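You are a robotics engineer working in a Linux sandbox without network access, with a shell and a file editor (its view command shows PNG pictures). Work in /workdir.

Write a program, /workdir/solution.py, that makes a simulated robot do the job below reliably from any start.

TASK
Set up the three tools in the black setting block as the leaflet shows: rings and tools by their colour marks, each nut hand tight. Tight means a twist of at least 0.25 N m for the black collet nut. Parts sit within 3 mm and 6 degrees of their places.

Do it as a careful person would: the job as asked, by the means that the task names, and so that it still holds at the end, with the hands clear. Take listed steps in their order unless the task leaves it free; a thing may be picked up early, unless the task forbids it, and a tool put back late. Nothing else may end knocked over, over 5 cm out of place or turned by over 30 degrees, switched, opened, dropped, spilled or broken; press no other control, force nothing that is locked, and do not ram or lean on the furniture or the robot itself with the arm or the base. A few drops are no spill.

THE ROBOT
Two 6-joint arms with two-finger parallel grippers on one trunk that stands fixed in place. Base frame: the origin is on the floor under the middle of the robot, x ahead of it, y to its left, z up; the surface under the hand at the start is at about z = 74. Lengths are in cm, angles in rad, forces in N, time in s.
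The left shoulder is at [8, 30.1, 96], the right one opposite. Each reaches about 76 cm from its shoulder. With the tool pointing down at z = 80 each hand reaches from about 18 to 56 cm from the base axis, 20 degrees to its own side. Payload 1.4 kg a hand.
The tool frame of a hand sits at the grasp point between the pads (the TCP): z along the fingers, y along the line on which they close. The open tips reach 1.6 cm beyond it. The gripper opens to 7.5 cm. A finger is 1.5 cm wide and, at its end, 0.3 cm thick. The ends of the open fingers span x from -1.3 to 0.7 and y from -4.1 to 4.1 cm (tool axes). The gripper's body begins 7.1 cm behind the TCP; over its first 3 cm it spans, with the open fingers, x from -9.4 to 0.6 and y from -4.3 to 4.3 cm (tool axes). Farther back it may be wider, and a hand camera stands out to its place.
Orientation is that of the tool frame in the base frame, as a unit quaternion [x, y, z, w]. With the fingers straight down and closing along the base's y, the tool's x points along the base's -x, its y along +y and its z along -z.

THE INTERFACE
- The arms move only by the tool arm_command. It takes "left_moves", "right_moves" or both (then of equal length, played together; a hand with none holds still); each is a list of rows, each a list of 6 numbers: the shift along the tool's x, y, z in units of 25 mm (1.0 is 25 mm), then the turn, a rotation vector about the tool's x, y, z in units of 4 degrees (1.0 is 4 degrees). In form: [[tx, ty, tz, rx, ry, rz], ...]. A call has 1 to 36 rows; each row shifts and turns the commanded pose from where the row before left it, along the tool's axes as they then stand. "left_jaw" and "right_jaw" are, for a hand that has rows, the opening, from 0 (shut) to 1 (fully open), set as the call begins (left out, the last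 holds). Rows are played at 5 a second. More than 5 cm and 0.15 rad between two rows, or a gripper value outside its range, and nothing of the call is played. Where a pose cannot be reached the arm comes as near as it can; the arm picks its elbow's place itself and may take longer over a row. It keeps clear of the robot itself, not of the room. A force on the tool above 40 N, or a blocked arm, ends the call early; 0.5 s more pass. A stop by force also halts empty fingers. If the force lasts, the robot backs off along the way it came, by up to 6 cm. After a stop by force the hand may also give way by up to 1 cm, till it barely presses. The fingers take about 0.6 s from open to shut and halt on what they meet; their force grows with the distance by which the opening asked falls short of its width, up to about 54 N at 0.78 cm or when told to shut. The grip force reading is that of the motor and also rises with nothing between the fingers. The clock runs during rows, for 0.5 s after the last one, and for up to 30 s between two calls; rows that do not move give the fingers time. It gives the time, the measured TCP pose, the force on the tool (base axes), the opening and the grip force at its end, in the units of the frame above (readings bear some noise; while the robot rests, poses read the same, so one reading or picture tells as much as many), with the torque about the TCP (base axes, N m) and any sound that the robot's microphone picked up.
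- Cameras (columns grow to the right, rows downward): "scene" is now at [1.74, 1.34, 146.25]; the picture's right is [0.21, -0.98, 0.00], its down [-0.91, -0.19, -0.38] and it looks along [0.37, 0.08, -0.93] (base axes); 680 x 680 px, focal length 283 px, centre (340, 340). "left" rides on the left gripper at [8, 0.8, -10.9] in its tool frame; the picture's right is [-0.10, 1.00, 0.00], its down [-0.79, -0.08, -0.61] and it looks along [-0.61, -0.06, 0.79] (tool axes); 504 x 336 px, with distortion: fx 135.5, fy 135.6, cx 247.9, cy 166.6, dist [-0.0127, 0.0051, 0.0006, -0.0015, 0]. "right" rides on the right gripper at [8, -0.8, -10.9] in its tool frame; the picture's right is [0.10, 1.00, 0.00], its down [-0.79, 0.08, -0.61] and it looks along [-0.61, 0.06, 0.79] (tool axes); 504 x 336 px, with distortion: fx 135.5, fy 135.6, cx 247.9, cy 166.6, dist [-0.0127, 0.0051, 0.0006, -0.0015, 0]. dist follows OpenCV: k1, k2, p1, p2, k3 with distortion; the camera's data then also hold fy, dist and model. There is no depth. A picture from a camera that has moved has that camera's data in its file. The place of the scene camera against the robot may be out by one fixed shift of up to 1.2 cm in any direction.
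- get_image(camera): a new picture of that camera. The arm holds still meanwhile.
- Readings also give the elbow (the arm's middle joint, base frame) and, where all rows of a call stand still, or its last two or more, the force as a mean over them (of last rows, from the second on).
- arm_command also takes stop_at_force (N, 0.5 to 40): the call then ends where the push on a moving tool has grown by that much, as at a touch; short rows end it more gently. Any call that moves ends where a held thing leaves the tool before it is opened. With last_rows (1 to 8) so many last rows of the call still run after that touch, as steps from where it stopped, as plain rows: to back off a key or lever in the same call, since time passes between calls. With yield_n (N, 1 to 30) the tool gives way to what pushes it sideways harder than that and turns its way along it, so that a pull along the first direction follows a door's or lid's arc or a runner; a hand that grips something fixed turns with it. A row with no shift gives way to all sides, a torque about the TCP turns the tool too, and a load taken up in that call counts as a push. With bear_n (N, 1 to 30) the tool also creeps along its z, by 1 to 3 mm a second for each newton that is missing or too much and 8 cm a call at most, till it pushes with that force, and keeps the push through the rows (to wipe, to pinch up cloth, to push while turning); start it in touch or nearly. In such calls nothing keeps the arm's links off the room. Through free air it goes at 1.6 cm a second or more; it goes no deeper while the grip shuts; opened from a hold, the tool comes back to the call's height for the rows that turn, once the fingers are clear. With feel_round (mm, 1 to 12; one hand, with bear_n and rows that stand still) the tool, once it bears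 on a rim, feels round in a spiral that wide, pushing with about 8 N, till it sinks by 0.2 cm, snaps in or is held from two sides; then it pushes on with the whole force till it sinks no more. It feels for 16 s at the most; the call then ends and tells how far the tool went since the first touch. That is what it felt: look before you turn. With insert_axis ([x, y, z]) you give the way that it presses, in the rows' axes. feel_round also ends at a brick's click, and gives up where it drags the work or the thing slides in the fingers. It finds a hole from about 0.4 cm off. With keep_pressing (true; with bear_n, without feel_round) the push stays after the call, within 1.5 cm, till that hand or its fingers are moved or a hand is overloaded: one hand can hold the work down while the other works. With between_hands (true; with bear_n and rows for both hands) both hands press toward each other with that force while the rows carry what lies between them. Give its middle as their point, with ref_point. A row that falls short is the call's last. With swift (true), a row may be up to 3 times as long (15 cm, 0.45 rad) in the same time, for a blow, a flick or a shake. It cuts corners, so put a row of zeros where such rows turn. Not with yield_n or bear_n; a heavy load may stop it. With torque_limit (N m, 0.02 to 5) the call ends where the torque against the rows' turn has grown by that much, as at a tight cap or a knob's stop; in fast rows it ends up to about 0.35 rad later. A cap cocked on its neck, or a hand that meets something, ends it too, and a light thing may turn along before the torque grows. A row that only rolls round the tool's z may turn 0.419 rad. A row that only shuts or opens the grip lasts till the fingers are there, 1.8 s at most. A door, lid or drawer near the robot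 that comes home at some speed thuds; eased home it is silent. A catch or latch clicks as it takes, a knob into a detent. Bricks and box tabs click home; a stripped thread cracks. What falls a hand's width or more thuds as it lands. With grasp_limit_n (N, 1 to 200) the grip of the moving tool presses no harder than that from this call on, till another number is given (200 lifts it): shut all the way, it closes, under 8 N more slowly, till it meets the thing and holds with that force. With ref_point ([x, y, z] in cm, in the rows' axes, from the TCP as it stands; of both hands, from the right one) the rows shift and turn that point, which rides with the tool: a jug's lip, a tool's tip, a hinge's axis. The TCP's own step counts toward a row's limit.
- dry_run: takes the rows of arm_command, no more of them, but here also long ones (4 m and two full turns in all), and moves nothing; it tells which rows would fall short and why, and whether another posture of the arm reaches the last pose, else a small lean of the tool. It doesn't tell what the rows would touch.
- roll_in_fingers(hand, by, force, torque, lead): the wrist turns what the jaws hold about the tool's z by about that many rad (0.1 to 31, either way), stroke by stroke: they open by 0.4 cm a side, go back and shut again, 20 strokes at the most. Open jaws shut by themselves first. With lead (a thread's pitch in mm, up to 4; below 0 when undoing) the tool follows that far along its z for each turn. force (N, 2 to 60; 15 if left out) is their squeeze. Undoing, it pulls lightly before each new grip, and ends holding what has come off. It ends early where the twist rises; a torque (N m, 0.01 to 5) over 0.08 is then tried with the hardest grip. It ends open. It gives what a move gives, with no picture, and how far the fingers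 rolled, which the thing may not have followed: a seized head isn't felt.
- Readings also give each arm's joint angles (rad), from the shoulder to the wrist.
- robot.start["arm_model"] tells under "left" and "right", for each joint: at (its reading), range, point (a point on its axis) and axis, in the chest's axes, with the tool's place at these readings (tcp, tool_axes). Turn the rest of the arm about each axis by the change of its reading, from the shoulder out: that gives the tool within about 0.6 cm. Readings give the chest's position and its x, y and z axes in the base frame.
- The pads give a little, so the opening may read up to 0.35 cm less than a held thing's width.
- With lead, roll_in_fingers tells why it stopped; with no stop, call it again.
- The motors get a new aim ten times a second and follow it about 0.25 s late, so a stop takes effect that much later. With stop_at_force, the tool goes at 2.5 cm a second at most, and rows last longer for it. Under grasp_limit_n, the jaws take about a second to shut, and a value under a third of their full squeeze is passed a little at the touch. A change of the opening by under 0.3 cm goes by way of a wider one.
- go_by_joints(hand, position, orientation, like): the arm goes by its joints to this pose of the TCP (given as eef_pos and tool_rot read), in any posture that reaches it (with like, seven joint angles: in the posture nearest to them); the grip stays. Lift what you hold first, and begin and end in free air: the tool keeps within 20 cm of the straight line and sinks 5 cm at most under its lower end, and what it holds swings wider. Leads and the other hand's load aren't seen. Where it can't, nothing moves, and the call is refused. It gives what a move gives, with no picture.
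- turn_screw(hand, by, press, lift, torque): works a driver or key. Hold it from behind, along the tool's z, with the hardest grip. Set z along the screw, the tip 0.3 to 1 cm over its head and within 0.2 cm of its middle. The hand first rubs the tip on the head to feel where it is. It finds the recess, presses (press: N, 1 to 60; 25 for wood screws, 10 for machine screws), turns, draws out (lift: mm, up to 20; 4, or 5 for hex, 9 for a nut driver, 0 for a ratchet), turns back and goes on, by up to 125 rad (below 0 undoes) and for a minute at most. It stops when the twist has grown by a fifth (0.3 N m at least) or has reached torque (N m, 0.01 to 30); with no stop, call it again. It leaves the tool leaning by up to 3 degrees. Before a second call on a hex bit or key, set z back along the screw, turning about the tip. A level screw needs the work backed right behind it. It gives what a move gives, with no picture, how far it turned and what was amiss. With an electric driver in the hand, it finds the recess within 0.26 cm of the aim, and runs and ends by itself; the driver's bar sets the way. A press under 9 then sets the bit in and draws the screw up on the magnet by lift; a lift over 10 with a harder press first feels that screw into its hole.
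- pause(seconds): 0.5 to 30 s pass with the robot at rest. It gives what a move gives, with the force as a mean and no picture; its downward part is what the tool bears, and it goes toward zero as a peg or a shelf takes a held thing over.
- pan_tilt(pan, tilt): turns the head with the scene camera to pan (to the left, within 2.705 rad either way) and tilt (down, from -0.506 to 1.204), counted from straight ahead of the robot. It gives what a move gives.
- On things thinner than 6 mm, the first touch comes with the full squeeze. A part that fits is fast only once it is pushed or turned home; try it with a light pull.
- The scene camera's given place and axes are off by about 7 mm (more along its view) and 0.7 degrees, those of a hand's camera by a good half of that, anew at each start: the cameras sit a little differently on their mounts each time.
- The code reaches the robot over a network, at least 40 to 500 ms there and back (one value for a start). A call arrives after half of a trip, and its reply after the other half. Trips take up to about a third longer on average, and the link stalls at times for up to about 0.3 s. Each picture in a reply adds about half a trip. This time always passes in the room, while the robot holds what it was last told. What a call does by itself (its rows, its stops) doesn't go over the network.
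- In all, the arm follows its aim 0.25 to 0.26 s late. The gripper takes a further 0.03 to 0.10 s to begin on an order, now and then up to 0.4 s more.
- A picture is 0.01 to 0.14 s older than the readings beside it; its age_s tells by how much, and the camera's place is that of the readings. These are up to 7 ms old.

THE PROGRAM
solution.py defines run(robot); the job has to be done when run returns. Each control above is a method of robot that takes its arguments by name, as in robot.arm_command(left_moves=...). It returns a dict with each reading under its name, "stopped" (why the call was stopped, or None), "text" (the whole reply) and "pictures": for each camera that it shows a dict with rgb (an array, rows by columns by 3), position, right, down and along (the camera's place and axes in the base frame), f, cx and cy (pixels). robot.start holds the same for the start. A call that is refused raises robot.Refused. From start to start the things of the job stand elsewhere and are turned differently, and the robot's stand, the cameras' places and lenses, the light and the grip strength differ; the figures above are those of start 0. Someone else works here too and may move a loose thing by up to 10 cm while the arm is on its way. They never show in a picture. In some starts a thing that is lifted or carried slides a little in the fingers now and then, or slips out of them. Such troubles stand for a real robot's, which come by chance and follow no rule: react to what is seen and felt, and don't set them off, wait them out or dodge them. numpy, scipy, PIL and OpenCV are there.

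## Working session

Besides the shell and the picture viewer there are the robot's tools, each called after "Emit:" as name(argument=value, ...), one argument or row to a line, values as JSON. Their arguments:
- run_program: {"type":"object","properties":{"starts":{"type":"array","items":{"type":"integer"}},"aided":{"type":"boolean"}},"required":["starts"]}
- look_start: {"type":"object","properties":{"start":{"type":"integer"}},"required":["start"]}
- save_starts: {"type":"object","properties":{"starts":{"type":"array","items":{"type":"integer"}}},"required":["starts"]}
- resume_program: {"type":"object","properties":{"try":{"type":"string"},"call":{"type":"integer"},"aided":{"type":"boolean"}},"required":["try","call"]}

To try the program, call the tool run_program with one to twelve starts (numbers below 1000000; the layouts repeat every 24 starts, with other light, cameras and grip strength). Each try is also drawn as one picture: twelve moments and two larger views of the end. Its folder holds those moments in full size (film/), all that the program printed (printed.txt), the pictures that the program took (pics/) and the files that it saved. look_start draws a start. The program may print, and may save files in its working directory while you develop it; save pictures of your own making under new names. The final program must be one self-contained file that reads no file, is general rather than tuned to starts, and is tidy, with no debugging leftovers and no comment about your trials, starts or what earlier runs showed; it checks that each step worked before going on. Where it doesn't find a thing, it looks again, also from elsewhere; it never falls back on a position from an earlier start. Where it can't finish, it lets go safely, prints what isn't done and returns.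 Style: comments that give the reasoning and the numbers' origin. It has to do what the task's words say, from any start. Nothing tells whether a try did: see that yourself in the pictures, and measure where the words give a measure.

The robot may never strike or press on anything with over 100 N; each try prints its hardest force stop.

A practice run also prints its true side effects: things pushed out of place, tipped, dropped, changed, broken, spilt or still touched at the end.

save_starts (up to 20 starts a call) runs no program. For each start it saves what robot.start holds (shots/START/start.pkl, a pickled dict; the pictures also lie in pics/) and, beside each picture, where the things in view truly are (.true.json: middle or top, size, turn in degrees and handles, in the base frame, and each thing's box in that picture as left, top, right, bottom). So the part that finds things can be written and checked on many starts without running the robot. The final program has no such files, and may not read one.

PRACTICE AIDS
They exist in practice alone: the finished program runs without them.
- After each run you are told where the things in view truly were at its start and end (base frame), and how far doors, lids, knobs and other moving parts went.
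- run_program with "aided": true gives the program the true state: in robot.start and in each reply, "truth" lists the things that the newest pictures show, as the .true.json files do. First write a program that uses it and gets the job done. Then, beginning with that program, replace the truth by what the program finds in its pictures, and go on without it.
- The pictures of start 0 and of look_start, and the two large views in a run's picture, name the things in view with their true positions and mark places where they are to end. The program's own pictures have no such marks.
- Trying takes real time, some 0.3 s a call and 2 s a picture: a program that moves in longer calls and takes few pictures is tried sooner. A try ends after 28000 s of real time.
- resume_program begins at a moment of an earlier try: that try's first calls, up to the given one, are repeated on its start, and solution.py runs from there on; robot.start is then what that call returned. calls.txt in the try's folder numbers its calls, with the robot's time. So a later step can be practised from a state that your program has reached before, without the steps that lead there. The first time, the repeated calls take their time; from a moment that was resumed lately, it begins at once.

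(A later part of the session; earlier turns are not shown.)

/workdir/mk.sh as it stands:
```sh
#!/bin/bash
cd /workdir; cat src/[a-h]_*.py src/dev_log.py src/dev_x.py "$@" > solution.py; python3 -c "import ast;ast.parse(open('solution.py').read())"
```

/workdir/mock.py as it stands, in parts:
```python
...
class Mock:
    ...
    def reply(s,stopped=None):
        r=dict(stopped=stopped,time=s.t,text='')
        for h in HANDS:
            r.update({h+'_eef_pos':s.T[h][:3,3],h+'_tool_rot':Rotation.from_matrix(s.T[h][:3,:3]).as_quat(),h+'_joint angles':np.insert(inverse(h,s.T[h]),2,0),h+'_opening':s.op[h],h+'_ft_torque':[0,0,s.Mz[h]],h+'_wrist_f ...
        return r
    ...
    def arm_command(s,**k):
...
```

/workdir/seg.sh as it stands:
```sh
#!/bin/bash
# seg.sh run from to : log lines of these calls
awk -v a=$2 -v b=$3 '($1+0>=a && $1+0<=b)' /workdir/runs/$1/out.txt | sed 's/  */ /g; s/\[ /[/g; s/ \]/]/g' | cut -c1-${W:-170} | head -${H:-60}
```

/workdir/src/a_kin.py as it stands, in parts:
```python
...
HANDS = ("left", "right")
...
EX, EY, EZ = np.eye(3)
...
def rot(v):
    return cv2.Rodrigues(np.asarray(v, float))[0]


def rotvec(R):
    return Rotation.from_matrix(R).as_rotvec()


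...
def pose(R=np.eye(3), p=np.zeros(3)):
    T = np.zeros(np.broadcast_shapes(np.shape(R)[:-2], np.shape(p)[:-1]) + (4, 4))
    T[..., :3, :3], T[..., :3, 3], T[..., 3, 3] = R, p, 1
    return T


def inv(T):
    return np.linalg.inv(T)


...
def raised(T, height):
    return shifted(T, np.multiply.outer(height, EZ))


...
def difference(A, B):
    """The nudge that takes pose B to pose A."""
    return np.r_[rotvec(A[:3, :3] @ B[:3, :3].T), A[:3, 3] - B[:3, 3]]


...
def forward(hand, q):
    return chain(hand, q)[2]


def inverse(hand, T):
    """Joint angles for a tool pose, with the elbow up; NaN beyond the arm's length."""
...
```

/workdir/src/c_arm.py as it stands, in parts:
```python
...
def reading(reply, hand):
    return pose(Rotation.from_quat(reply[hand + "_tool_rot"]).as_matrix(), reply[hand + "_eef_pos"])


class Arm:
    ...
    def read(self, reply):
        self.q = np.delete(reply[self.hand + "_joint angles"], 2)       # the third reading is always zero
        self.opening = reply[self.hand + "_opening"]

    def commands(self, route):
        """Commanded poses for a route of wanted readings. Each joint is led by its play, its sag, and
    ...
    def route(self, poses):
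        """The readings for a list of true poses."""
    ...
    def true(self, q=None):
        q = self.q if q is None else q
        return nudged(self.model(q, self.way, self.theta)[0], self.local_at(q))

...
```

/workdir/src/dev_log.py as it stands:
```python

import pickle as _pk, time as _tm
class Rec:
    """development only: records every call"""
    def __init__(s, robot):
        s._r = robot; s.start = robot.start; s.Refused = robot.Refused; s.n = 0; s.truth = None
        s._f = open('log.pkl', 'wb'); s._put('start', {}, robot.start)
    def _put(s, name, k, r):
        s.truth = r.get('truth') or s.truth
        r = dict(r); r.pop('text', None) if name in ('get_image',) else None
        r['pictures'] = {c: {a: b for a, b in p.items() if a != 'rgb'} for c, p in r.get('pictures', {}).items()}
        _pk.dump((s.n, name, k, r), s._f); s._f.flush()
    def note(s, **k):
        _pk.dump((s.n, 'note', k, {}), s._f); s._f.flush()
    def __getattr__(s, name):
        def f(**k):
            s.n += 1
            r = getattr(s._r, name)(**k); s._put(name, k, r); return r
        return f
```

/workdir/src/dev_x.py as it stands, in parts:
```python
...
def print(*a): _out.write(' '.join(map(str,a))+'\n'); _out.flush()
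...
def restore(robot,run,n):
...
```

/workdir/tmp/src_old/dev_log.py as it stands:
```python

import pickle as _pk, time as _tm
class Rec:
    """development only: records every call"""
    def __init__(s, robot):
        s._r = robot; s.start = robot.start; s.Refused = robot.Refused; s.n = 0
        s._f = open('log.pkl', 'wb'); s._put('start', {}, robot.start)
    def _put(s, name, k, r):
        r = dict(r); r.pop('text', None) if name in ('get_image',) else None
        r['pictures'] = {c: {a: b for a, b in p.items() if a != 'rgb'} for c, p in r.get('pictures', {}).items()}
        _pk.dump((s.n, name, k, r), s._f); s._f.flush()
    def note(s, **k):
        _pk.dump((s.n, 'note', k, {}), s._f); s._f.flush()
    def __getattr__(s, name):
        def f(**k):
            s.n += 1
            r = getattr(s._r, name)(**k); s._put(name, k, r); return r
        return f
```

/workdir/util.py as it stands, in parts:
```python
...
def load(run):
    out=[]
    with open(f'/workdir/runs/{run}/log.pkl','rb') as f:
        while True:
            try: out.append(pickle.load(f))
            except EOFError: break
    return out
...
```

```bash
cd /workdir && H=50 W=150 ./seg.sh 020_start55 123 238; echo; H=40 W=150 ./seg.sh 020_start53 98 185
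```

```text
 123 229.5 PUT true-est [-0.1 0. 0.01] tilt 0/0 dyaw 0
 123 229.5 FETCH red ring [39.19 24.48 74.] left lean 25 head -10 cost 0.1 -> red
 127 244.4 seen score 0.90 moved [-0.27 0.08 0.] true-est [0.18 -0.06 0.] tilt 0/0
 128 246.4 at grasp [0.85 0.11 -0.27]
 130 250.4 crept 2 [0.04 0.02 -0.02]
 132 255.7 lifted op 5.21 true-est [0.09 0.07 -0.02] tilt 0/1
 135 262.1 inhand score 1.57 d [0.01 -0. -0.02] swing 0.2 true-est [0.04 0.01 0.02] tilt 2/2
 140 271.8 crept 4 [-0.13 -0.05 -0.17]
 141 273.2 down cmd 3.30 foot [0.13 0.01 3.68] F [-1.9 0.8 -0.3] true-est [0.08 -0.01 0.12] tilt 0/0
 142 274.8 down cmd 1.60 foot [0.38 -0.01 2.46] F [1.4 -0.8 4.6] true-est [0.02 0.01 0.14] tilt 0/0
 143 276.0 down cmd 1.00 foot [0.42 -0.02 2.28] F [-4. 0.6 4.9] true-est [-0.02 0.02 0.22] tilt 3/0
 144 278.0 down cmd 2.88 foot [0.24 -0.08 3.18] F [5.1 -1.8 -0.7] true-est [-0.04 0.08 0.12] tilt 3/0
 145 279.6 down cmd 1.60 foot [0.37 -0.06 2.28] F [-3.3 1.5 3.3] true-est [0.02 -0.04 0.22] tilt 4/0
 146 281.1 down cmd 1.00 foot [0.4 -0.07 2.29] F [-0.4 0.2 5.2] true-est [0. -0.02 0.21] tilt 4/0
 147 283.3 down cmd 2.89 foot [-0.01 0.01 3.46] F [5.1 -0.9 -0.1] true-est [0.01 -0.01 0.14] tilt 3/0
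 148 284.9 down cmd 1.60 foot [0.4 -0. 2.33] F [-1.1 0.7 2.6] true-est [0. -0.1 0.17] tilt 3/0
 149 286.3 down cmd 1.00 foot [0.41 -0.05 2.31] F [-1.6 0.5 3.4] true-est [-0. -0.05 0.19] tilt 3/1
 150 288.4 down cmd 2.91 foot [-0.43 0.22 3.19] F [4.2 -1.2 -0.9] true-est [0.02 -0.02 0.11] tilt 5/1
 151 290.0 down cmd 1.60 foot [0.34 0.09 2.28] F [-3.1 -0.4 2.7] true-est [-0.04 -0.08 0.22] tilt 4/0
 152 291.4 down cmd 1.00 foot [0.47 0.06 2.31] F [1. 0.4 5.8] true-est [-0.06 -0.06 0.19] tilt 4/0
 153 293.6 down cmd 2.91 foot [0.27 -0.02 3.55] F [5.3 -1.1 1.1] true-est [0.04 0.12 0.05] tilt 4/1
 154 295.2 down cmd 1.60 foot [0.41 -0.07 2.36] F [-0.4 -0.7 3.] true-est [-0.01 0.07 0.14] tilt 4/0
 155 296.4 down cmd 1.00 foot [0.41 -0.07 2.23] F [-5.1 2.1 5.3] true-est [-0.01 0.07 0.27] tilt 4/0
 156 298.5 down cmd 2.83 foot [0.49 -0.14 3.41] F [-3.2 0.8 -1.3] true-est [0.02 0.04 0.09] tilt 4/0
 157 300.1 down cmd 1.60 foot [0.42 -0.08 2.31] F [-3.5 1.5 1.8] true-est [-0.02 -0.02 0.19] tilt 5/1
 158 301.5 down cmd 1.00 foot [0.4 -0.05 2.18] F [2.1 0. 7.1] true-est [-0.01 -0.05 0.22] tilt 5/1
 159 303.7 down cmd 2.78 foot [-0.18 -0.02 3.38] F [1. 0.3 0.] true-est [-0.02 0.12 0.12] tilt 4/0
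 160 305.1 down cmd 1.60 foot [0.12 -0.03 2.12] F [-5.3 0.9 0.7] true-est [-0.01 0.03 0.18] tilt 4/1
 161 306.5 down cmd 1.00 foot [0.09 0.05 1.95] F [-6.1 1.7 0.3] true-est [0.01 -0.05 0.15] tilt 5/0
 162 308.0 down cmd -0.10 foot [-0.09 0.01 0.37] F [-7.1 1.7 1.] true-est [0.08 -0.01 0.23] tilt 6/1
 163 309.4 down cmd -0.70 foot [-0.02 0.14 0.26] F [1.3 -0.1 4.1] true-est [-0.09 -0.14 0.14] tilt 6/1
 167 313.9 PUT true-est [-0.1 0. 0.] tilt 0/0
 167 313.9 FETCH yellow ring [50.78 16.95 74.] left lean 33 head -10 cost 0.1 -> yellow
 170 320.4 seen score 0.72 moved [-0.17 0.04 0.] true-est [0.09 0.02 0.] tilt 0/0
 171 322.3 at grasp [0.29 0.22 -0.03]
 173 326.3 crept 2 [0.12 0.02 -0.2]
 175 331.1 lifted op 5.16 true-est [0.09 0.21 -0.04] tilt 0/0
 178 337.4 inhand score 1.39 d [0. -0. -0.06] swing -0.1 true-est [0.02 -0.07 0.13] tilt 2/2
 183 346.9 crept 4 [-0.15 0.09 -0.05]
 184 348.3 down cmd 3.30 foot [0.04 -0. 3.01] F [-6.4 3.2 -0.8] true-est [0.05 0.21 -0.01] tilt 1/1
 185 349.9 down cmd 1.60 foot [0.4 0.08 2.45] F [-4. 1.6 3.2] true-est [-0. -0.07 0.15] tilt 0/0
 186 351.1 down cmd 1.00 foot [0.35 -0.03 2.45] F [-3. 0.9 5.9] true-est [0.05 0.03 0.15] tilt 0/0
 187 353.4 down cmd 3.05 foot [0.22 -0.11 2.9] F [9.2 -4.4 -0.9] true-est [0.07 0.21 0.] tilt 0/0
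 188 355.0 down cmd 1.60 foot [0.38 0.06 2.41] F [-10.5 5.1 2.5] true-est [0.01 -0.06 0.19] tilt 0/0
 189 356.2 down cmd 1.00 foot [0.42 0.04 2.39] F [-6.1 3.2 5.6] true-est [-0.03 -0.04 0.21] tilt 0/0
 190 358.6 down cmd 2.99 foot [-0.05 0.04 2.86] F [5.7 -2.3 -0.3] true-est [0.15 0.16 0.04] tilt 0/0
 191 360.2 down cmd 1.60 foot [0.4 0.1 2.53] F [-2.1 0.7 3.3] true-est [0. -0. 0.07] tilt 0/1
 192 361.5 down cmd 1.00 foot [0.37 0.1 2.41] F [-5.1 2.8 5.4] true-est [0.03 -0. 0.19] tilt 0/1
 193 363.7 down cmd 3.01 foot [-0.13 0.31 2.77] F [5.3 -3. -0.7] true-est [-0.08 -0.01 -0.07] tilt 2/1
 194 365.3 down cmd 1.60 foot [0.41 0.08 2.43] F [-3. 1.3 3.1] true-est [-0.01 -0.09 0.17] tilt 0/0

 98 200.7 PUT true-est [-0.1 0. 0.01] tilt 0/0 dyaw -1
 98 200.7 FETCH red ring [46.25 25.97 74.] left lean 25 head -0 cost 0.1 -> red
 102 215.3 seen score 0.84 moved [0.01 -0.03 0.] true-est [-0.06 0.06 0.] tilt 0/0
 103 217.3 at grasp [-0.09 0.05 -0.09]
 105 221.5 lifted op 5.21 true-est [-0.11 0.12 -0.1] tilt 1/1
 108 227.4 inhand score 1.29 d [0.11 -0.04 -0.16] swing -2.0 true-est [-0.03 -0.03 0.1] tilt 0/2
 111 233.2 crept 2 [-0.05 0.08 -0.12]
 112 234.7 down cmd 3.30 foot [-0.02 -0.09 3.51] F [0.7 0.7 1.2] true-est [0.02 0.09 0.19] tilt 2/0
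 113 236.4 down cmd 1.60 foot [-0.16 -0.04 1.83] F [-0.4 0.3 0.6] true-est [0.05 0.04 0.17] tilt 3/0
 114 238.1 down cmd -0.10 foot [-0.11 0. 0.06] F [0.5 -0.4 2.2] true-est [0.01 -0. 0.24] tilt 3/0
 118 242.6 PUT true-est [-0.1 0. 0.] tilt 0/0
 118 242.6 FETCH yellow ring [46.74 8.31 74.] left lean 30 head -30 cost 0.1 -> yellow
 121 248.6 seen score 0.73 moved [-0.14 0.06 0.] true-est [0. -0.06 0.] tilt 0/0
 122 250.6 at grasp [-0.05 -0.03 -0.05]
 124 254.8 lifted op 5.19 true-est [-0. -0.04 -0.03] tilt 1/1
 127 260.9 inhand score 1.07 d [0.01 -0.01 -0.04] swing -0.5 true-est [0.07 -0.05 0.09] tilt 1/0
 132 270.9 crept 4 [-0.14 0.1 -0.41]
 133 272.4 down cmd 3.30 foot [-0.09 -0.23 3.71] F [0.5 0.1 1.] true-est [0.09 0.03 -0.01] tilt 1/0
 134 274.1 down cmd 1.60 foot [-0.04 -0.2 2.43] F [0. 0.3 3.6] true-est [0.14 0. 0.07] tilt 1/0
 135 275.6 down cmd 1.00 foot [0.05 -0.22 2.38] F [0. 0. 5.4] true-est [0.06 0.02 0.02] tilt 2/0
 136 277.7 down cmd 2.98 foot [0.02 -0.23 3.3] F [-4. 1.5 -1.6] true-est [-0.02 -0.06 0.] tilt 3/0
 137 279.4 down cmd 1.60 foot [0.21 -0.35 2.46] F [0.4 -1. 3.9] true-est [0.1 -0.05 0.04] tilt 2/0
 138 280.9 down cmd 1.00 foot [0.31 -0.29 2.41] F [-0.7 0.5 6.1] true-est [-0. -0.11 0.09] tilt 3/1
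 139 283.4 down cmd 3.01 foot [-0.18 -0.08 3.12] F [3.9 -3.3 -0.8] true-est [0.08 -0.02 0.08] tilt 4/0
 140 285.1 down cmd 1.60 foot [-0.04 -0.12 2.15] F [-0.1 -1. 0.6] true-est [0.05 0.02 -0.05] tilt 4/0
 141 286.6 down cmd 1.00 foot [-0.12 -0.02 1.36] F [0.3 -0.1 1.] true-est [0.03 -0.08 0.04] tilt 4/0
 142 288.1 down cmd -0.10 foot [-0.17 -0.08 0.35] F [0. 1.1 1.4] true-est [0.07 -0.02 0.05] tilt 4/0
 146 292.5 PUT true-est [-0.1 0. 0.] tilt 0/0
 146 292.5 FETCH green ring [42.43 37.5 74.] left lean 36 head -30 cost 0.3 -> green
 149 300.3 seen score 0.72 moved [-0.22 0.11 0.] true-est [0.19 -0.11 0.] tilt 0/0
 150 302.3 at grasp [-0.13 0.06 -0.1]
 152 306.5 lifted op 5.17 true-est [0.22 -0.04 0.04] tilt 1/0
 155 314.7 inhand score 1.06 d [0. -0. -0.08] swing -0.1 true-est [0.23 -0.21 -0.04] tilt 0/0
 159 322.6 crept 3 [-0.01 -0.01 -0.11]
 160 324.1 down cmd 3.30 foot [-0.02 -0.22 3.87] F [1.3 -1. 1.6] true-est [0.33 -0.09 -0.17] tilt 0/0
 161 325.6 down cmd 2.70 foot [0.06 -0.18 3.34] F [-1.3 -0.4 1.4] true-est [0.24 -0.12 -0.04] tilt 0/0
 162 327.1 down cmd 1.60 foot [0.16 -0.19 2.72] F [0.9 0.2 4.4] true-est [0.24 -0.12 -0.12] tilt 1/1
 163 328.6 down cmd 1.00 foot [0.15 -0.16 2.54] F [-1.2 1.8 5.8] true-est [0.25 -0.14 -0.04] tilt 3/1
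 164 330.9 down cmd 3.14 foot [0.14 -0.27 3.74] F [-5.1 4.1 -0.6] true-est [0.27 -0.04 -0.04] tilt 3/1
 165 332.6 down cmd 1.60 foot [0.07 -0.18 2.53] F [1.6 -1.1 5.1] true-est [0.23 -0.12 -0.03] tilt 4/0
```

```bash
cd /workdir && cat lib.py | head -60; cat > t27.py <<'E'
import sys; exec(open('/workdir/lib.py').read())
def recs(run):
    f=open(f'/workdir/runs/{run}/log.pkl','rb')
    while True:
        try: yield pickle.load(f)
        except EOFError: return
if __name__=='__main__':
    run,a,b=sys.argv[1],int(sys.argv[2]),int(sys.argv[3])
    np.set_printoptions(precision=2,suppress=True,linewidth=200)
    aim={}; last={}
    for n,name,k,r in recs(run):
        if name=='start': aim={h:reading(r,h) for h in HANDS}
        if name=='arm_command':
            for h in HANDS:
                if h+'_moves' in k:
                    for row in np.array(k[h+'_moves']): aim[h]=aim[h]@pose(rot(np.radians(4*row[3:])),2.5*row[:3])
                    if r['stopped']: aim[h]=reading(r,h)
        if name=='note' and 'arms' in k:
            for h,d in k['arms'].items():
                if a<=n<=b:
                    c=inverse(h,aim[h]); print(n,'dq',np.degrees(d['q']-last[h])[:4],'cmd-q',np.degrees(c-d['q'])[:4],'way',d['way'][:4].round(0),'bias',np.degrees(d['bias'])[:4],'play',np.degrees(d['play'])[:4],'F' if k['free'] else '')
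                last[h]=d['q']
E
python3 t27.py 020_start55 133 152 | sed 's/  */ /g'; python3 t27.py 020_start53 106 114 | sed 's/  */ /g'
```

```text
from util import *
for _f in sorted(glob.glob('/workdir/src/[b-h]_*.py')): exec(compile(open(_f).read(),_f,'exec'))
def pic(s):
    d=dict(s); d['rgb']=s['bgr'][...,::-1]; return d
def mkshot(s): return Shot(pic(s))
def view(sh,Z=3): return cv2.resize(gam(np.clip(sh.image[...,::-1]*110,0,255)),None,fx=Z,fy=Z,interpolation=cv2.INTER_CUBIC)
def show(sh,o,C=None,Z=3,col=(255,0,255),im=None):
    if im is None: im=view(sh,Z)
    uv,n,ok=o.drawn(sh,C); t=n[:,::-1]*[-1,1]*.6
    for u,t in zip(uv[ok],t[ok]): draw(im,np.array([u-t,u+t]),Z,col)
    return im
def truth_of(st):
    T={}
    for c in('scene','left','right'):
        d=json.load(open(f'/workdir/shots/{st%24}/pics/000_{c}.true.json'))
        for t in (d if isinstance(d,list) else d['things']): T[(t['name'],tuple(t['centre']))]=t
    return list(T.values())
def snap(o): return np.array([49.5+5*round((o[0]-49.5)/5),3.9+5*round((o[1]-3.9)/5),74.])
def cal(st):
    L=pickle.load(open(f'/workdir/tmp/cal{st}.pkl','rb'))
    for sh in L[1:]: sh.image=sh.image.astype('f4'); sh.materials=None
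    return L[0],L[1:]
def sideview(sh,c,R=5,z0=-2.5,z1=13,K=28):
    d=np.r_[np.array(c[:2])-sh.C[:2,3],0]; d/=np.linalg.norm(d); t=np.cross(d,EZ)
    u,z=np.meshgrid(np.arange(-R,R,1/K),np.arange(z1,z0,-1/K)); P=np.r_[c[:2],74]+u[...,None]*t+z[...,None]*EZ
    uv=sh.project(P).astype('f4'); im=gam(np.clip(cv2.remap(sh.image,uv,None,cv2.INTER_CUBIC)[...,::-1]*110,0,255))
    return np.ascontiguousarray(im),t
def recal(run,upto=10**9):
    """calibrated shots of a logged run (re-fitted offline)"""
    S=shots(run); start=dict(load(run)[0][3]); start['pictures']={s['cam']:pic(s) for s in S[:3]}
    sc=mkshot(S[3]); sc.balance(); origin=snap(find_block(sc)); arms={h:Arm(h,start) for h in HANDS}; out=[]
    for s in S[4:6]:
        a=arms[s['cam']]; a.read(s['last']); sh=mkshot(s); sh.image/=np.median(sh.image)
        a.mount=nudged(a.mount,fit_camera(sh,hand_outline(a.hand,a.opening),a.mount,np.diag([.005]*3+[.45]*3)**2)[0])
    for s in S[6:]:
        if s['cam']=='scene' or s['n']>upto: continue
        a=arms[s['cam']]; q0=a.q; a.read(s['last']); a.way=np.clip(a.way+(a.q-q0)/.002,-1,1)
        sh=mkshot(s); sh.C,prior=a.camera(); hide(sh,[apply(a.true(),P) for P in hand_pieces(a.opening)]); sh.balance()
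        x,cov,share=fit_camera(sh,bench_outline(origin,sh.C[:3,3]),sh.C,prior)
        wide=np.linalg.inv(np.linalg.inv(cov)-.96*np.linalg.inv(prior)); a.learn(nudged(sh.C,wide@np.linalg.solve(cov,x)),wide); sh.C=a.camera()[0]
        sh.truth=s['truth']; sh.n=s['n']; sh.T=a.true(); sh.softened={}; out.append(sh)
    return origin,out
NAMES={'bare collet chuck':'collet chuck','black collet nut':'collet nut',**{c+' marker ring':c+' ring' for c in COLOURS}}
def shape_of(t):
    n=NAMES.get(t['name'],t['name']); return next((s for s in SHAPES if s.name==n),None)
def pose_of(t): return pose(rz(np.radians(t['yaw'])),[t['centre'][0],t['centre'][1],t['foot_top_z'][0]])
def crop(sh,c,R,size=300):
    uv=sh.project(c); k=max(np.linalg.norm(sh.project(c+R*sh.C[:3,i])-uv) for i in (0,1)); Z=size/2/k
    M=np.array([[-Z,0,size/2+Z*uv[0]],[0,-Z,size/2+Z*uv[1]]]) if sh.dist is not None else np.array([[Z,0,size/2-Z*uv[0]],[0,Z,size/2-Z*uv[1]]])
    return gam(np.clip(cv2.warpAffine(sh.image[...,::-1].copy(),M,(size,size),flags=cv2.INTER_CUBIC)*110,0,255)),M
def overlay(sh,o,c,R,size=300,txt=''):
    im,M=crop(sh,c,R,size); uv,n,ok=o.drawn(sh); uv=uv@M[:,:2].T+M[:,2]; n=n@M[:,:2].T/abs(M[0,0])
    for u,nn,m in zip(uv[ok],n[ok],o.inner[ok]): cv2.circle(im,tuple((u*16).astype(int)),20,[(255,255,0),(255,0,255),(0,255,0),(0,128,255),(255,255,255),(255,0,0),(0,0,255)][m],-1,cv2.LINE_AA,4)
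    cv2.putText(im,txt,(2,12),0,.45,(0,255,255)); return im
def looks(run):
    """the program's own looks: calibrated shots with T, hold, held, truth (in the program's frame)"""
    notes={n:k for n,name,k,r in load(run) if name=='note' and 'C' in k}; out=[]
    for s in shots(run):
        if s['n'] in notes and s['cam']!='scene':
            k=notes[s['n']]; sh=mkshot(s); sh.C=k['C']; sh.T=k['T']; sh.hide(apply(k['T'],P) for P in hand_pieces(k['opening'])); sh.balance()
133 dq [ 9.17 29.16 -77.52 48.41] cmd-q [-0.17 6.83 -9.79 11.08] way [ 1. 1. -1. 1.] bias [-0.08 4.18 -6.54 10.82] play [0.1 1.5 1.4 0.47] F
134 dq [-0.86 10.31 -7.68 -0.17] cmd-q [-0.15 4.9 -5.04 8.69] way [ 1. 1. 1. -1.] bias [-0.21 3.63 -6.45 9.61] play [0.1 1.39 1.4 0.71] F
136 dq [ 0.06 -2.01 3.38 -3.55] cmd-q [-0.12 3.04 -5.66 8.35] way [ 1. -1. 1. -1.] bias [-0.21 4.26 -6.89 9.23] play [0.1 1.26 1.31 0.79] F
137 dq [-0.17 2.12 -1.49 -0.8 ] cmd-q [ 0.04 4.27 -4.22 8.26] way [ 1. 1. 1. -1.] bias [-0.1 3.35 -5.85 9.12] play [0.12 1.08 1.4 0.81] F
138 dq [ 0.11 -1.83 2.69 -0.46] cmd-q [ 0.07 4.96 -5.83 8.59] way [ 1. 1. 1. -1.] bias [-0.06 3.77 -6.87 9.36] play [0.13 1.17 1.2 0.76] F
139 dq [ 0.06 1.49 -3.32 1.38] cmd-q [ 0.06 4.04 -3.68 7.53] way [ 1. 1. 1. -1.] bias [-0.07 3.12 -5.36 8.59] play [0.13 1.04 1.4 0.92] F
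140 dq [ 0. -1.38 3.32 -2.01] cmd-q [ 0.04 4.58 -5.34 8.58] way [ 1. 1. 1. -1.] bias [-0.09 3.46 -6.38 9.3 ] play [0.13 1.11 1.2 0.77] F
141 dq [ 0. 0.69 0. -0.8 ] cmd-q [ 0.01 4.52 -4.36 7.86] way [ 1. 1. 1. -1.] bias [-0.09 3.46 -6.38 9.3 ] play [0.13 1.11 1.2 0.77] 
142 dq [-0.06 1.32 0.29 -1.49] cmd-q [ 0.07 3.73 -1.75 5.91] way [ 1. 1. 1. -1.] bias [-0.09 3.46 -6.38 9.3 ] play [0.13 1.11 1.2 0.77] 
143 dq [ 0. 0.11 0.23 -0.4 ] cmd-q [ 0.07 3.87 -1.08 5.16] way [ 1. 1. 1. -1.] bias [-0.09 3.46 -6.38 9.3 ] play [0.13 1.11 1.2 0.77] 
144 dq [ 0.06 -0.4 -1.49 2.12] cmd-q [ 0.04 2. -3.89 7.34] way [ 1. -1. 1. -1.] bias [-0.09 3.46 -6.38 9.3 ] play [0.13 1.11 1.2 0.77] 
145 dq [-0.06 0.97 0.29 -1.03] cmd-q [ 0.11 3.69 -1.99 5.8 ] way [ 1. 1. 1. -1.] bias [-0.09 3.46 -6.38 9.3 ] play [0.13 1.11 1.2 0.77] 
146 dq [ 0. 0. 0. -0.06] cmd-q [ 0.11 3.93 -1.08 4.69] way [ 1. 1. 1. -1.] bias [-0.09 3.46 -6.38 9.3 ] play [0.13 1.11 1.2 0.77] 
147 dq [ 0. -2.69 2.41 -0.4 ] cmd-q [-0.04 2.37 -4.09 7.69] way [ 0. -1. 1. -1.] bias [-0.09 3.46 -6.38 9.3 ] play [0.13 1.11 1.2 0.77] 
148 dq [-0.23 1.6 -0.29 -1.32] cmd-q [-0.01 3.49 -1.71 6.45] way [-1. 1. 1. -1.] bias [-0.09 3.46 -6.38 9.3 ] play [0.13 1.11 1.2 0.77] 
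149 dq [ 0. 0. 0.06 -0.11] cmd-q [-0.17 3.76 -0.89 5.41] way [-1. 1. 1. -1.] bias [-0.09 3.46 -6.38 9.3 ] play [0.13 1.11 1.2 0.77] 
150 dq [ 0. -1.09 -0.46 3.04] cmd-q [-0.39 2.55 -4.74 8.33] way [-1. -1. 1. 1.] bias [-0.09 3.46 -6.38 9.3 ] play [0.13 1.11 1.2 0.77] 
151 dq [-0.11 1.49 -0.34 -2.12] cmd-q [-0.24 3.76 -2.21 6.23] way [-1. 1. 1. -1.] bias [-0.09 3.46 -6.38 9.3 ] play [0.13 1.11 1.2 0.77] 
152 dq [-0.06 0. 0. -0.29] cmd-q [-0.1 4.02 -1.31 5.36] way [-0. 1. 1. -1.] bias [-0.09 3.46 -6.38 9.3 ] play [0.13 1.11 1.2 0.77] 
106 dq [ 10.66 15.36 -46.81 32.09] cmd-q [ 0.24 0.61 -0.17 0.06] way [ 1. 1. 1. -1.] bias [ 0.01 -0.24 -0.45 0.38] play [0.24 0.89 0.35 0.35] F
107 dq [-0.4 -0.23 -0.52 0.74] cmd-q [ 0.36 0.72 -0.1 -0.19] way [ 1. 1. 1. -1.] bias [ 0.09 -0.16 -0.43 0.24] play [0.26 0.91 0.36 0.38] F
109 dq [ 0.34 2.52 -2.98 2.41] cmd-q [ 0.28 0.88 -1.1 0.88] way [ 1. 1. -1. 1.] bias [ 0.04 -0.03 -0.65 0.45] play [0.25 0.93 0.4 0.42] F
110 dq [-0.23 0.46 -0.92 0.46] cmd-q [ 0.28 0.65 0.68 -0.6 ] way [ 1. 1. 1. -1.] bias [ 0.03 -0.19 0.06 0. ] play [0.25 0.9 0.54 0.51] F
111 dq [ 0.11 -0.29 1.32 -0.86] cmd-q [ 0.32 0.64 0.2 -0.3 ] way [ 1. 1. 1. -1.] bias [ 0.06 -0.22 -0.23 0.18] play [0.25 0.9 0.48 0.48] F
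112 dq [ 0.17 0.4 1.09 -1.6 ] cmd-q [ 0.18 0.76 0.49 -0.66] way [ 1. 1. 1. -1.] bias [ 0.06 -0.22 -0.23 0.18] play [0.25 0.9 0.48 0.48] 
113 dq [-0.06 0.8 2.41 -2.92] cmd-q [ 0.25 0.85 0.46 -1. ] way [ 1. 1. 1. -1.] bias [ 0.06 -0.22 -0.23 0.18] play [0.25 0.9 0.48 0.48] 
114 dq [ 0. 1.2 2.01 -3.21] cmd-q [ 0.27 0.73 0.5 -0.94] way [ 1. 1. 1. -1.] bias [ 0.06 -0.22 -0.23 0.18] play [0.25 0.9 0.48 0.48] 
```

```bash
cd /workdir && H=24 W=190 ./seg.sh 020_start55 55 100; python3 t27.py 020_start55 68 80 | sed 's/  */ /g'; H=20 W=200 ./seg.sh 020_start49 20 100; ls runs/020_start55 | grep ck_ | sort -t_ -k2 -n | head -8 | tr '\n' ' '; sed -n '66,76p' runs/020_start55/calls.txt | cut -c1-150
```

```text
 57 109.8 crept 2 [0.04 0. -0.03]
 58 111.3 down cmd 2.30 foot [0.02 0.01 2.53] F [0.8 0.6 -5.2] true-est [-0.01 -0.12 0.08] tilt 0/0 dyaw -1
 59 113.1 down cmd -0.10 foot [-0.18 -0.04 -0.05] F [0.8 -0.1 -3.3] true-est [0.04 -0.06 0.06] tilt 1/0 dyaw -1
 63 117.3 PUT true-est [-0.1 0. 0.01] tilt 0/0 dyaw -1
 63 117.3 FETCH collet chuck [73.36 41.57 74.] left lean 54 head 17 cost 1.2 -> green
 66 124.2 locate share 0.00 [0. 0. 0.] [0. 0. 0.]
 66 124.2 seen score 0.32 moved [0.01 -0.18 0.] true-est [0.13 0.32 0.01] tilt 0/0 dyaw 7
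 67 126.6 at grasp [-0.14 -0.03 -0.31]
 69 130.6 crept 2 [0.14 0.01 0.27]
 71 135.5 WITHDRAW stopped in row 8 (left hand): the arm was blocked; the commanded pose is now the measured one [('bare collet chuck', [71.5, 41.7, 79.3], 9)]
 74 144.4 inhand score 0.49 d [0.1 -0.08 -0.13] swing -0.8 true-est [0.22 -0.33 0.02] tilt 6/6 dyaw 6
 79 154.5 crept 4 [0.07 0.03 0.05]
 80 155.9 down cmd -0.10 foot [0.26 0.1 0.04] F [-2.3 0.8 -4.2] true-est [0.27 -0.28 -0.03] tilt 1/0 dyaw 6
 84 160.2 PUT true-est [0.5 -0.2 0.01] tilt 0/0 dyaw 6
 87 168.9 locate share 0.91 [-1.3 -1.29 0.71] [0.59 -0.49 0.42]
68 dq [ 0. -0.23 1.2 -2.12] cmd-q [0.24 0.39 0.21 0.03] way [ 1. 1. 1. -1.] bias [-0.05 -0.59 -0.27 0.41] play [0.28 1.02 0.49 0.45] F
69 dq [ 0.4 -0.29 -0.74 1.03] cmd-q [ 0.1 0.28 0.86 -0.21] way [ 1. 1. 1. -1.] bias [-0.15 -0.71 0.21 0.28] play [0.26 1. 0.59 0.48] F
70 dq [ 0. 0.29 -0.57 0.57] cmd-q [ 0.11 0.01 1.37 -0.77] way [ 1. 1. 1. -1.] bias [-0.15 -0.71 0.21 0.28] play [0.26 1. 0.59 0.48] 
72 dq [ 45.09 -41.2 67.9 -31. ] cmd-q [-0.26 -3.38 -3.85 1.3 ] way [ 1. 1. 1. -1.] bias [-0.43 -1.66 -1.91 6.36] play [0.21 0.81 0.28 0.2 ] F
73 dq [-0.63 -2.12 -0.17 4.81] cmd-q [-0.19 -2.4 -6.06 2.95] way [ 1. 1. 1. -1.] bias [-0.4 -1.02 -3.87 8.9 ] play [0.21 0.94 0.28 0.2 ] F
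75 dq [-0.06 8.25 -2.64 -3.32] cmd-q [ 0.06 -3.68 -4.47 2. ] way [ 1. 1. -1. -1.] bias [-0.22 -1.91 -2.83 8.76] play [0.25 0.76 0.28 0.23] F
76 dq [ 0. -0.63 0.29 -0.46] cmd-q [ 0.28 -3.9 -3.07 1.91] way [ 1. 1. 1. -1.] bias [-0.03 -2.16 -1.94 8.68] play [0.29 0.71 0.46 0.24] F
77 dq [ 0.06 -0.11 0.63 0.06] cmd-q [ 0.45 -4.09 -2.63 1.76] way [ 1. 1. 1. -1.] bias [ 0.11 -2.33 -1.53 8.57] play [0.32 0.68 0.54 0.27] F
78 dq [ 0. -0.29 0.57 -0.4 ] cmd-q [ 0.62 -4. -2.71 2.03] way [ 1. 1. 1. -1.] bias [ 0.25 -2.28 -1.54 8.75] play [0.34 0.69 0.54 0.23] F
79 dq [ 0.23 0.11 -0.06 0.23] cmd-q [ 0.56 -3.97 -2.66 2.16] way [ 1. 1. 1. -1.] bias [ 0.23 -2.26 -1.51 8.85] play [0.34 0.69 0.54 0.21] F
80 dq [-0.23 1.2 0.06 -1.32] cmd-q [ 0.49 -3.97 -2.36 1.98] way [ 0. 1. 1. -1.] bias [ 0.23 -2.26 -1.51 8.85] play [0.34 0.69 0.54 0.21] 
 23 36.4 SURVEY origin [48.8 19.4 74.] lacking [] lying [] cpu 10 mem 365
 23 36.4 FETCH collet chuck [50.27 47.57 74.] left lean 18 head 21 cost 0.0 -> yellow
 27 55.8 seen score 0.53 moved [0.09 -0.05 0.] true-est [-0.05 0.08 0.01] tilt 0/0 dyaw -0
 28 59.0 at grasp [0.03 -0. 0.33]
 29 61.2 crept 1 [0.12 0.03 0.02]
 31 66.2 lifted op 3.96 true-est [-0.13 0.14 -0.34] tilt 2/2 dyaw -0
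 34 72.8 inhand score 1.16 d [0.08 -0.03 -0.03] swing -0.6 true-est [0.18 -0.05 -0.08] tilt 1/2 dyaw -1
 36 77.5 crept 1 [-0.01 0.09 -0.07]
 37 79.2 down cmd 2.30 foot [-0.03 -0.09 2.27] F [0.1 -0.3 -4.8] true-est [0.13 0.07 -0.06] tilt 1/0 dyaw -1
 38 81.5 down cmd -0.10 foot [-0.21 -0.15 0.14] F [0.1 2.4 -3.] true-est [0.18 0.14 -0.03] tilt 1/0 dyaw -1
 42 86.4 PUT true-est [-0.1 0. 0.01] tilt 0/0 dyaw -1
 42 86.4 FETCH collet chuck [30.47 24.95 74.] left lean 18 head 7 cost 0.0 -> green
 45 93.2 seen score 0.60 moved [-0.01 -0.02 0.] true-est [0.04 0.06 0.01] tilt 0/0 dyaw -0
 46 96.1 at grasp [0.06 0. 0.05]
 48 101.0 lifted op 3.94 true-est [-0.18 0.01 -0.15] tilt 0/0 dyaw -1
 51 107.6 inhand score 1.34 d [0.03 -0.04 -0.08] swing -0.3 true-est [0.1 -0.11 -0.09] tilt 1/0 dyaw -0
 54 114.4 crept 2 [0.02 -0.07 0.09]
 55 116.1 down cmd 2.30 foot [-0.01 -0.01 2.42] F [0.7 0.2 -5.1] true-est [0.09 -0.09 -0.11] tilt 1/0 dyaw -0
 56 118.2 down cmd -0.10 foot [-0.05 0.07 0.14] F [-0.1 0.1 -3.] true-est [-0.07 -0.15 -0.13] tilt 1/0 dyaw -0
 60 123.1 PUT true-est [-0.1 0. 0.01] tilt 0/0 dyaw 0
ck_23.pkl ck_35.pkl ck_44.pkl ck_54.pkl ck_63.pkl ck_71.pkl ck_74.pkl ck_105.pkl 66 124.3 s get_image
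67 126.6 s arm_command
68 128.6 s arm_command
69 130.6 s arm_command
70 132.8 s arm_command
71 135.5 s arm_command
72 142.3 s arm_command
73 144.4 s arm_command
74 144.5 s get_image
75 146.4 s arm_command
76 148.5 s arm_command
```

```bash
cd /workdir && cat > src/exp10.py <<'E'

def _recs(run):
    f=open('/workdir/runs/%s/log.pkl'%run,'rb')
    while True:
        try: yield _pk.load(f)
        except EOFError: return
def resume_at(robot,run,ck,upto):
    job=restore(robot,run,ck); A={a.hand:a for a in job.arms}
    for n,name,k,r in _recs(run):
        if n<=ck or n>upto: continue
        if name=='arm_command':
            for h in HANDS:
                for row in np.array(k.get(h+'_moves',[])): A[h].aim=A[h].aim@pose(rot(np.radians(4*row[3:])),2.5*row[:3])
        if name=='note' and 'arms' in k:
            for h,d in k['arms'].items():
                for key in ('way','q','bias','play','wanted','theta'): setattr(A[h],key,d[key])
    for a in job.arms: a.read(robot.start)
    return job
def run(robot):
    robot=Rec(robot); job=resume_at(robot,'020_start55',63,70); arm=job.arms[0]
    def tell(w):
        r=job.reply; c=inverse('left',arm.aim); ch=[t for t in robot.truth if 'chuck' in t['name'] and t['centre'][0]>66]
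        print(w,r['time'],r['stopped'],'lag',np.degrees(c-arm.q),'tcp lag',arm.aim[:3,3]-reading(r,'left')[:3,3],'F',r['left_wrist_force'],[(t['centre'],t['tilt']) for t in ch])
    def raw(qs,forces):
        path=[]
        for q,f in zip(qs,forces):
            arm.force=arm.exerted=f*EZ; arm.exerted=arm.exerted.copy(); arm.aim0=arm.aim; p=arm.commands([q]); path+=p; arm.aim=p[-1]
        return path
    def send(a0,path,**k):
        P=np.array([a0]+path); s=inv(P[:-1])@P[1:]
        job.reply=robot.arm_command(left_moves=np.c_[s[:,:3,3]/2.5,np.degrees(rotvec(s[:,:3,:3]))/4].tolist(),**k); arm.read(job.reply)
    G=arm.true(); a0=arm.aim
    up=arm.route([raised(G,h) for h in (0,0,0,.5,1,1.5,2)]); f=[2,4,6,6.6,6.6,6.6,6.6]
    try:
        send(a0,raw(up+[up[-1]]*10+up[::-1]+[up[0]],f+[6.6]*10+f[::-1]+[0])); tell('up, still, down')
        if job.reply['stopped']: print(job.reply['text'][-300:])
        T=forward('left',up[0]+arm.bias)
        def gbj(T):
            job.reply=robot.go_by_joints(hand='left',position=T[:3,3].tolist(),orientation=Rotation.from_matrix(T[:3,:3]).as_quat().tolist(),like=np.insert(inverse('left',T),2,0).tolist()); arm.read(job.reply); arm.aim=T
        gbj(T); tell('gbj same'); print(job.reply['text'][:200].replace('\n',' | '),'...',job.reply['text'][-200:].replace('\n',' | '))
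        a0=arm.aim; p=raw([up[-1]],[6.6]); gbj(p[-1]); tell('gbj up')
        send(arm.aim,[arm.aim]*2); tell('still')
        gbj(T); tell('gbj down')
        for f in (4,5,5.5,6,6.6):
            a0=arm.aim; send(a0,raw([up[0]]*3,[f]*3)); tell('bear %.1f'%f)
            if job.reply['stopped']: break
    except Exception: print(_tb.format_exc()[-600:])
E
./mk.sh src/exp10.py
```

```text
(no output)
```

Emit:
resume_program(
  try="020_start55",
  call=70,
  aided=true,
)

```text
start 55: the program ran to its end; ended at 149 s after 10 calls; force stops 0; side effects: ts chuck2 is still touched; picture: runs/021_start55/film.png
truly, at the start (base frame, cm): bare collet chuck middle [56.2, 30.4, 78.9], turned -19.0 degrees; red marker ring middle [40.2, 25.2, 74.7], turned 62.0 degrees; spring collet middle [47.4, 5.6, 75.7], turned 158.0 degrees; twist drill middle [66.8, -32.5, 80.2], turned -22.0 degrees; bare collet chuck middle [69.8, 31.2, 78.9], turned 155.0 degrees; yellow marker ring middle [51.8, 17.7, 74.7], turned -19.0 degrees; spring collet middle [56.3, -38.9, 75.7], turned -148.0 degrees; countersink middle [48.1, -29.2, 78.3], turned -152.0 degrees; bare collet chuck middle [74.6, 42.4, 78.9], turned 179.0 degrees; green marker ring middle [43.5, 41.4, 74.7], turned -60.0 degrees; spring collet middle [47.7, -7.3, 75.7], turned 178.0 degrees; edge finder middle [68.8, -27.4, 80.1], turned -22.0 degrees; black collet nut middle [40.1, 7.6, 75.2], turned -170.0 degrees; black collet nut middle [41.7, -6.2, 75.2], turned -160.0 degrees; black collet nut middle [44.9, -22.5, 75.2], turned 49.0 degrees; brass bush middle [43.9, -54.1, 75.0], turned -90.0 degrees
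truly, at the end (base frame, cm): bare collet chuck middle [59.4, 13.9, 79.9], turned -92.0 degrees; red marker ring middle [40.2, 25.2, 74.7], turned 62.0 degrees; spring collet middle [47.4, 5.6, 75.7], turned 158.0 degrees; twist drill middle [66.8, -32.5, 80.2], turned -22.0 degrees; bare collet chuck middle [59.4, 3.9, 79.9], turned 89.0 degrees; yellow marker ring middle [51.8, 17.7, 74.7], turned -19.0 degrees; spring collet middle [56.3, -38.9, 75.7], turned -148.0 degrees; countersink middle [48.1, -29.2, 78.3], turned -152.0 degrees; bare collet chuck middle [74.3, 42.3, 78.9], turned 179.0 degrees; green marker ring middle [43.5, 41.4, 74.7], turned -60.0 degrees; spring collet middle [47.7, -7.3, 75.7], turned 178.0 degrees; edge finder middle [68.8, -27.4, 80.1], turned -22.0 degrees; black collet nut middle [40.1, 7.6, 75.2], turned -170.0 degrees; black collet nut middle [41.7, -6.2, 75.2], turned -160.0 degrees; black collet nut middle [44.9, -22.5, 75.2], turned 49.0 degrees; orange grip tip middle [64.9, 53.9, 75.1], turned -90.0 degrees
```

```bash
cd /workdir && cut -c1-420 runs/021_start55/out.txt
```

```text
up, still, down 138.5 None lag [ 0.06  0.06  1.47 -0.44 -0.2   0.16] tcp lag [-0.39 -0.21 -0.95] F [5.0, 0.4, 5.2] [([74.6, 42.4, 78.9], 0)]
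gbj same 139.3 None lag [ 0.08 -0.82  0.54  0.03 -0.5  -0.06] tcp lag [-0.04 -0.22  0.44] F [1.0, 0.1, 0.5] [([74.6, 42.4, 78.9], 0)]
time: 139.3 | left_eef_pos: [73.93, 42.24, 82.8] | left_tool_rot: [-0.103, 0.878, 0.07, 0.463] | left_wrist_force: [1.0, 0.1, 0.5] | left_ft_torque: [0.0, -0.11, 0.07] | left_opening: 3.94 | left_grip_force: 52.1 ... 5, 0.007, 0.0, 1.585, 0.48, 1.574, 0.084] | right_elbow: [7.61, -31.52, 122.4] | chest position: [0.0, 0.0, 96.0] | chest axes: [[1.0, 0.0, 0.0], [0.0, 1.0, 0.0], [0.0, 0.0, 1.0]] | head pan, tilt: [0.0,
gbj up 140.2 None lag [ 0.11 -5.42 -3.53 -5.05  0.08  0.28] tcp lag [ 3.13  0.26 10.88] F [1.8, -0.3, -10.3] [([74.0, 42.3, 79.0], 2)]
still 141.7 stopped in row 2 (left hand): the arm was blocked; the commanded pose is now the measured one lag [ 0.11 -5.83 -3.42 -5.74  0.08  0.17] tcp lag [ 3.34  0.35 11.51] F [-0.4, -0.1, 1.0] [([73.9, 42.3, 78.9], 1)]
gbj down 142.5 None lag [-0.03 -0.13  0.77 -2.43 -0.5  -0.18] tcp lag [ 0.55 -0.03  0.39] F [3.6, 0.2, 2.5] [([73.9, 42.3, 78.9], 1)]
bear 4.0 143.7 None lag [ 0.11 -1.05 -0.65 -4.98 -0.03  0.19] tcp lag [1.86 0.09 3.25] F [0.1, -0.7, -1.7] [([74.3, 42.3, 78.9], 0)]
bear 5.0 144.9 None lag [ 0.11 -1.42 -0.95 -5.97  0.01  0.18] tcp lag [2.3  0.18 4.35] F [-9.7, 0.1, -4.3] [([74.3, 42.3, 78.9], 0)]
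bear 5.5 146.1 None lag [ 0.11 -1.65 -0.99 -6.46  0.04  0.17] tcp lag [2.45 0.26 4.91] F [-4.0, -0.3, -4.4] [([74.3, 42.3, 78.9], 0)]
bear 6.0 147.3 None lag [ 0.11 -1.89 -1.25 -6.85  0.06  0.17] tcp lag [2.62 0.3  5.47] F [-5.5, -0.8, -4.4] [([74.3, 42.3, 78.9], 0)]
bear 6.6 148.5 None lag [ 0.06 -2.18 -1.32 -7.44  0.08  0.17] tcp lag [2.82 0.35 6.14] F [-4.1, -0.4, -4.0] [([74.3, 42.3, 78.9], 0)]
```

```bash
cd /workdir && cat > t28.py <<'E'
exec(open('/workdir/t27.py').read().split("if __name__")[0])
np.set_printoptions(precision=1,suppress=True,linewidth=200)
rows=[]
for run in sorted(os.path.basename(p) for p in glob.glob('/workdir/runs/0[12][0189]_*') if os.path.exists(p+'/log.pkl') and p.split('/')[-1][:3] in('018','019','020')):
    sync=True
    for n,name,k,r in recs(run):
        if name=='start': aim={h:reading(r,h) for h in HANDS}
        if name=='arm_command':
            for h in HANDS:
                if h+'_moves' in k:
                    for row in np.array(k[h+'_moves']): aim[h]=aim[h]@pose(rot(np.radians(4*row[3:])),2.5*row[:3])
                    q=np.delete(r[h+'_joint angles'],2); T=reading(r,h); d=difference(aim[h],T)
                    if sync: rows.append((np.linalg.norm(d[3:]),np.degrees(np.linalg.norm(d[:3])),np.degrees(inverse(h,aim[h])-q),run,n,r['stopped'] and r['stopped'][:45],np.degrees(q[2]),r[h+'_wrist_force']))
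            if r['stopped'] or any('out of reach' in x for x in r): sync=False
ok=[x for x in rows if not x[5]]
for key in (lambda x:x[0],lambda x:x[1],lambda x:abs(x[2][3]),lambda x:abs(x[2][1])):
    for x in sorted(ok,key=key)[-4:]: print('%.1f cm %.1f deg'%x[:2],x[2],x[3],x[4],'q3 %.0f'%x[6],x[7])
    print()
for x in rows:
    if x[5] and 'block' in x[5]: print('%.1f cm %.1f deg'%x[:2],*x[2:])
E
python3 t28.py
```

```text
7.9 cm 11.2 deg [ 0.3 -3.7 -3.6 -3.8 -1.3  0.1] 018_start31 52 q3 62 [-1.2, 0.5, -8.6]
8.4 cm 11.3 deg [ 0.  -4.5 -3.1 -3.8  0.4 -0.2] 018_start31 44 q3 43 [3.4, 0.2, -8.0]
8.4 cm 11.2 deg [-0.2 -4.2 -3.5 -3.7  0.1 -0.6] 020_start55 51 q3 44 [0.5, 0.2, -9.7]
8.6 cm 11.6 deg [-0.4 -4.1 -3.8 -3.7  0.2  0.3] 018_start35 45 q3 42 [-6.1, -5.1, -9.9]

7.6 cm 11.7 deg [ 0.3 -3.8 -1.9 -6.2  0.6  1.4] 018_start31 65 q3 68 [2.0, -0.7, -5.7]
7.6 cm 11.8 deg [ 0.2 -3.6 -2.1 -6.2  0.6  1.1] 018_start31 69 q3 69 [-3.1, 2.2, -6.2]
7.5 cm 11.8 deg [ 0.3 -5.1 -0.3 -6.2 -1.8 -0.4] 020_start55 52 q3 61 [8.9, -3.3, -6.6]
0.7 cm 28.6 deg [  8.5  -2.5   8.8 -13.6  20.6  27.1] 020_start56 197 q3 144 [2.6, -1.1, -0.6]

3.7 cm 7.8 deg [ 0.2 -1.4  0.3 -6.7  0.3  0.3] 020_start56 58 q3 48 [3.1, -2.1, 0.6]
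4.7 cm 9.3 deg [ 0.2 -0.5 -1.4 -7.5  0.5  1. ] 018_start31 70 q3 69 [-1.7, 1.7, 1.8]
4.7 cm 9.3 deg [ 0.2 -0.7 -1.2 -7.6  0.5  1.3] 018_start31 66 q3 68 [-2.1, 3.3, 1.6]
0.7 cm 28.6 deg [  8.5  -2.5   8.8 -13.6  20.6  27.1] 020_start56 197 q3 144 [2.6, -1.1, -0.6]

7.1 cm 10.7 deg [ 0.2 -4.5 -1.4 -5.  -0.5  0.4] 020_start51 75 q3 40 [1.5, -0.6, -7.5]
7.6 cm 10.4 deg [ 0.2 -4.5 -2.5 -3.4 -1.4  0.3] 020_start56 71 q3 50 [0.5, 0.5, -9.0]
8.4 cm 11.3 deg [ 0.  -4.5 -3.1 -3.8  0.4 -0.2] 018_start31 44 q3 43 [3.4, 0.2, -8.0]
7.5 cm 11.8 deg [ 0.3 -5.1 -0.3 -6.2 -1.8 -0.4] 020_start55 52 q3 61 [8.9, -3.3, -6.6]
```

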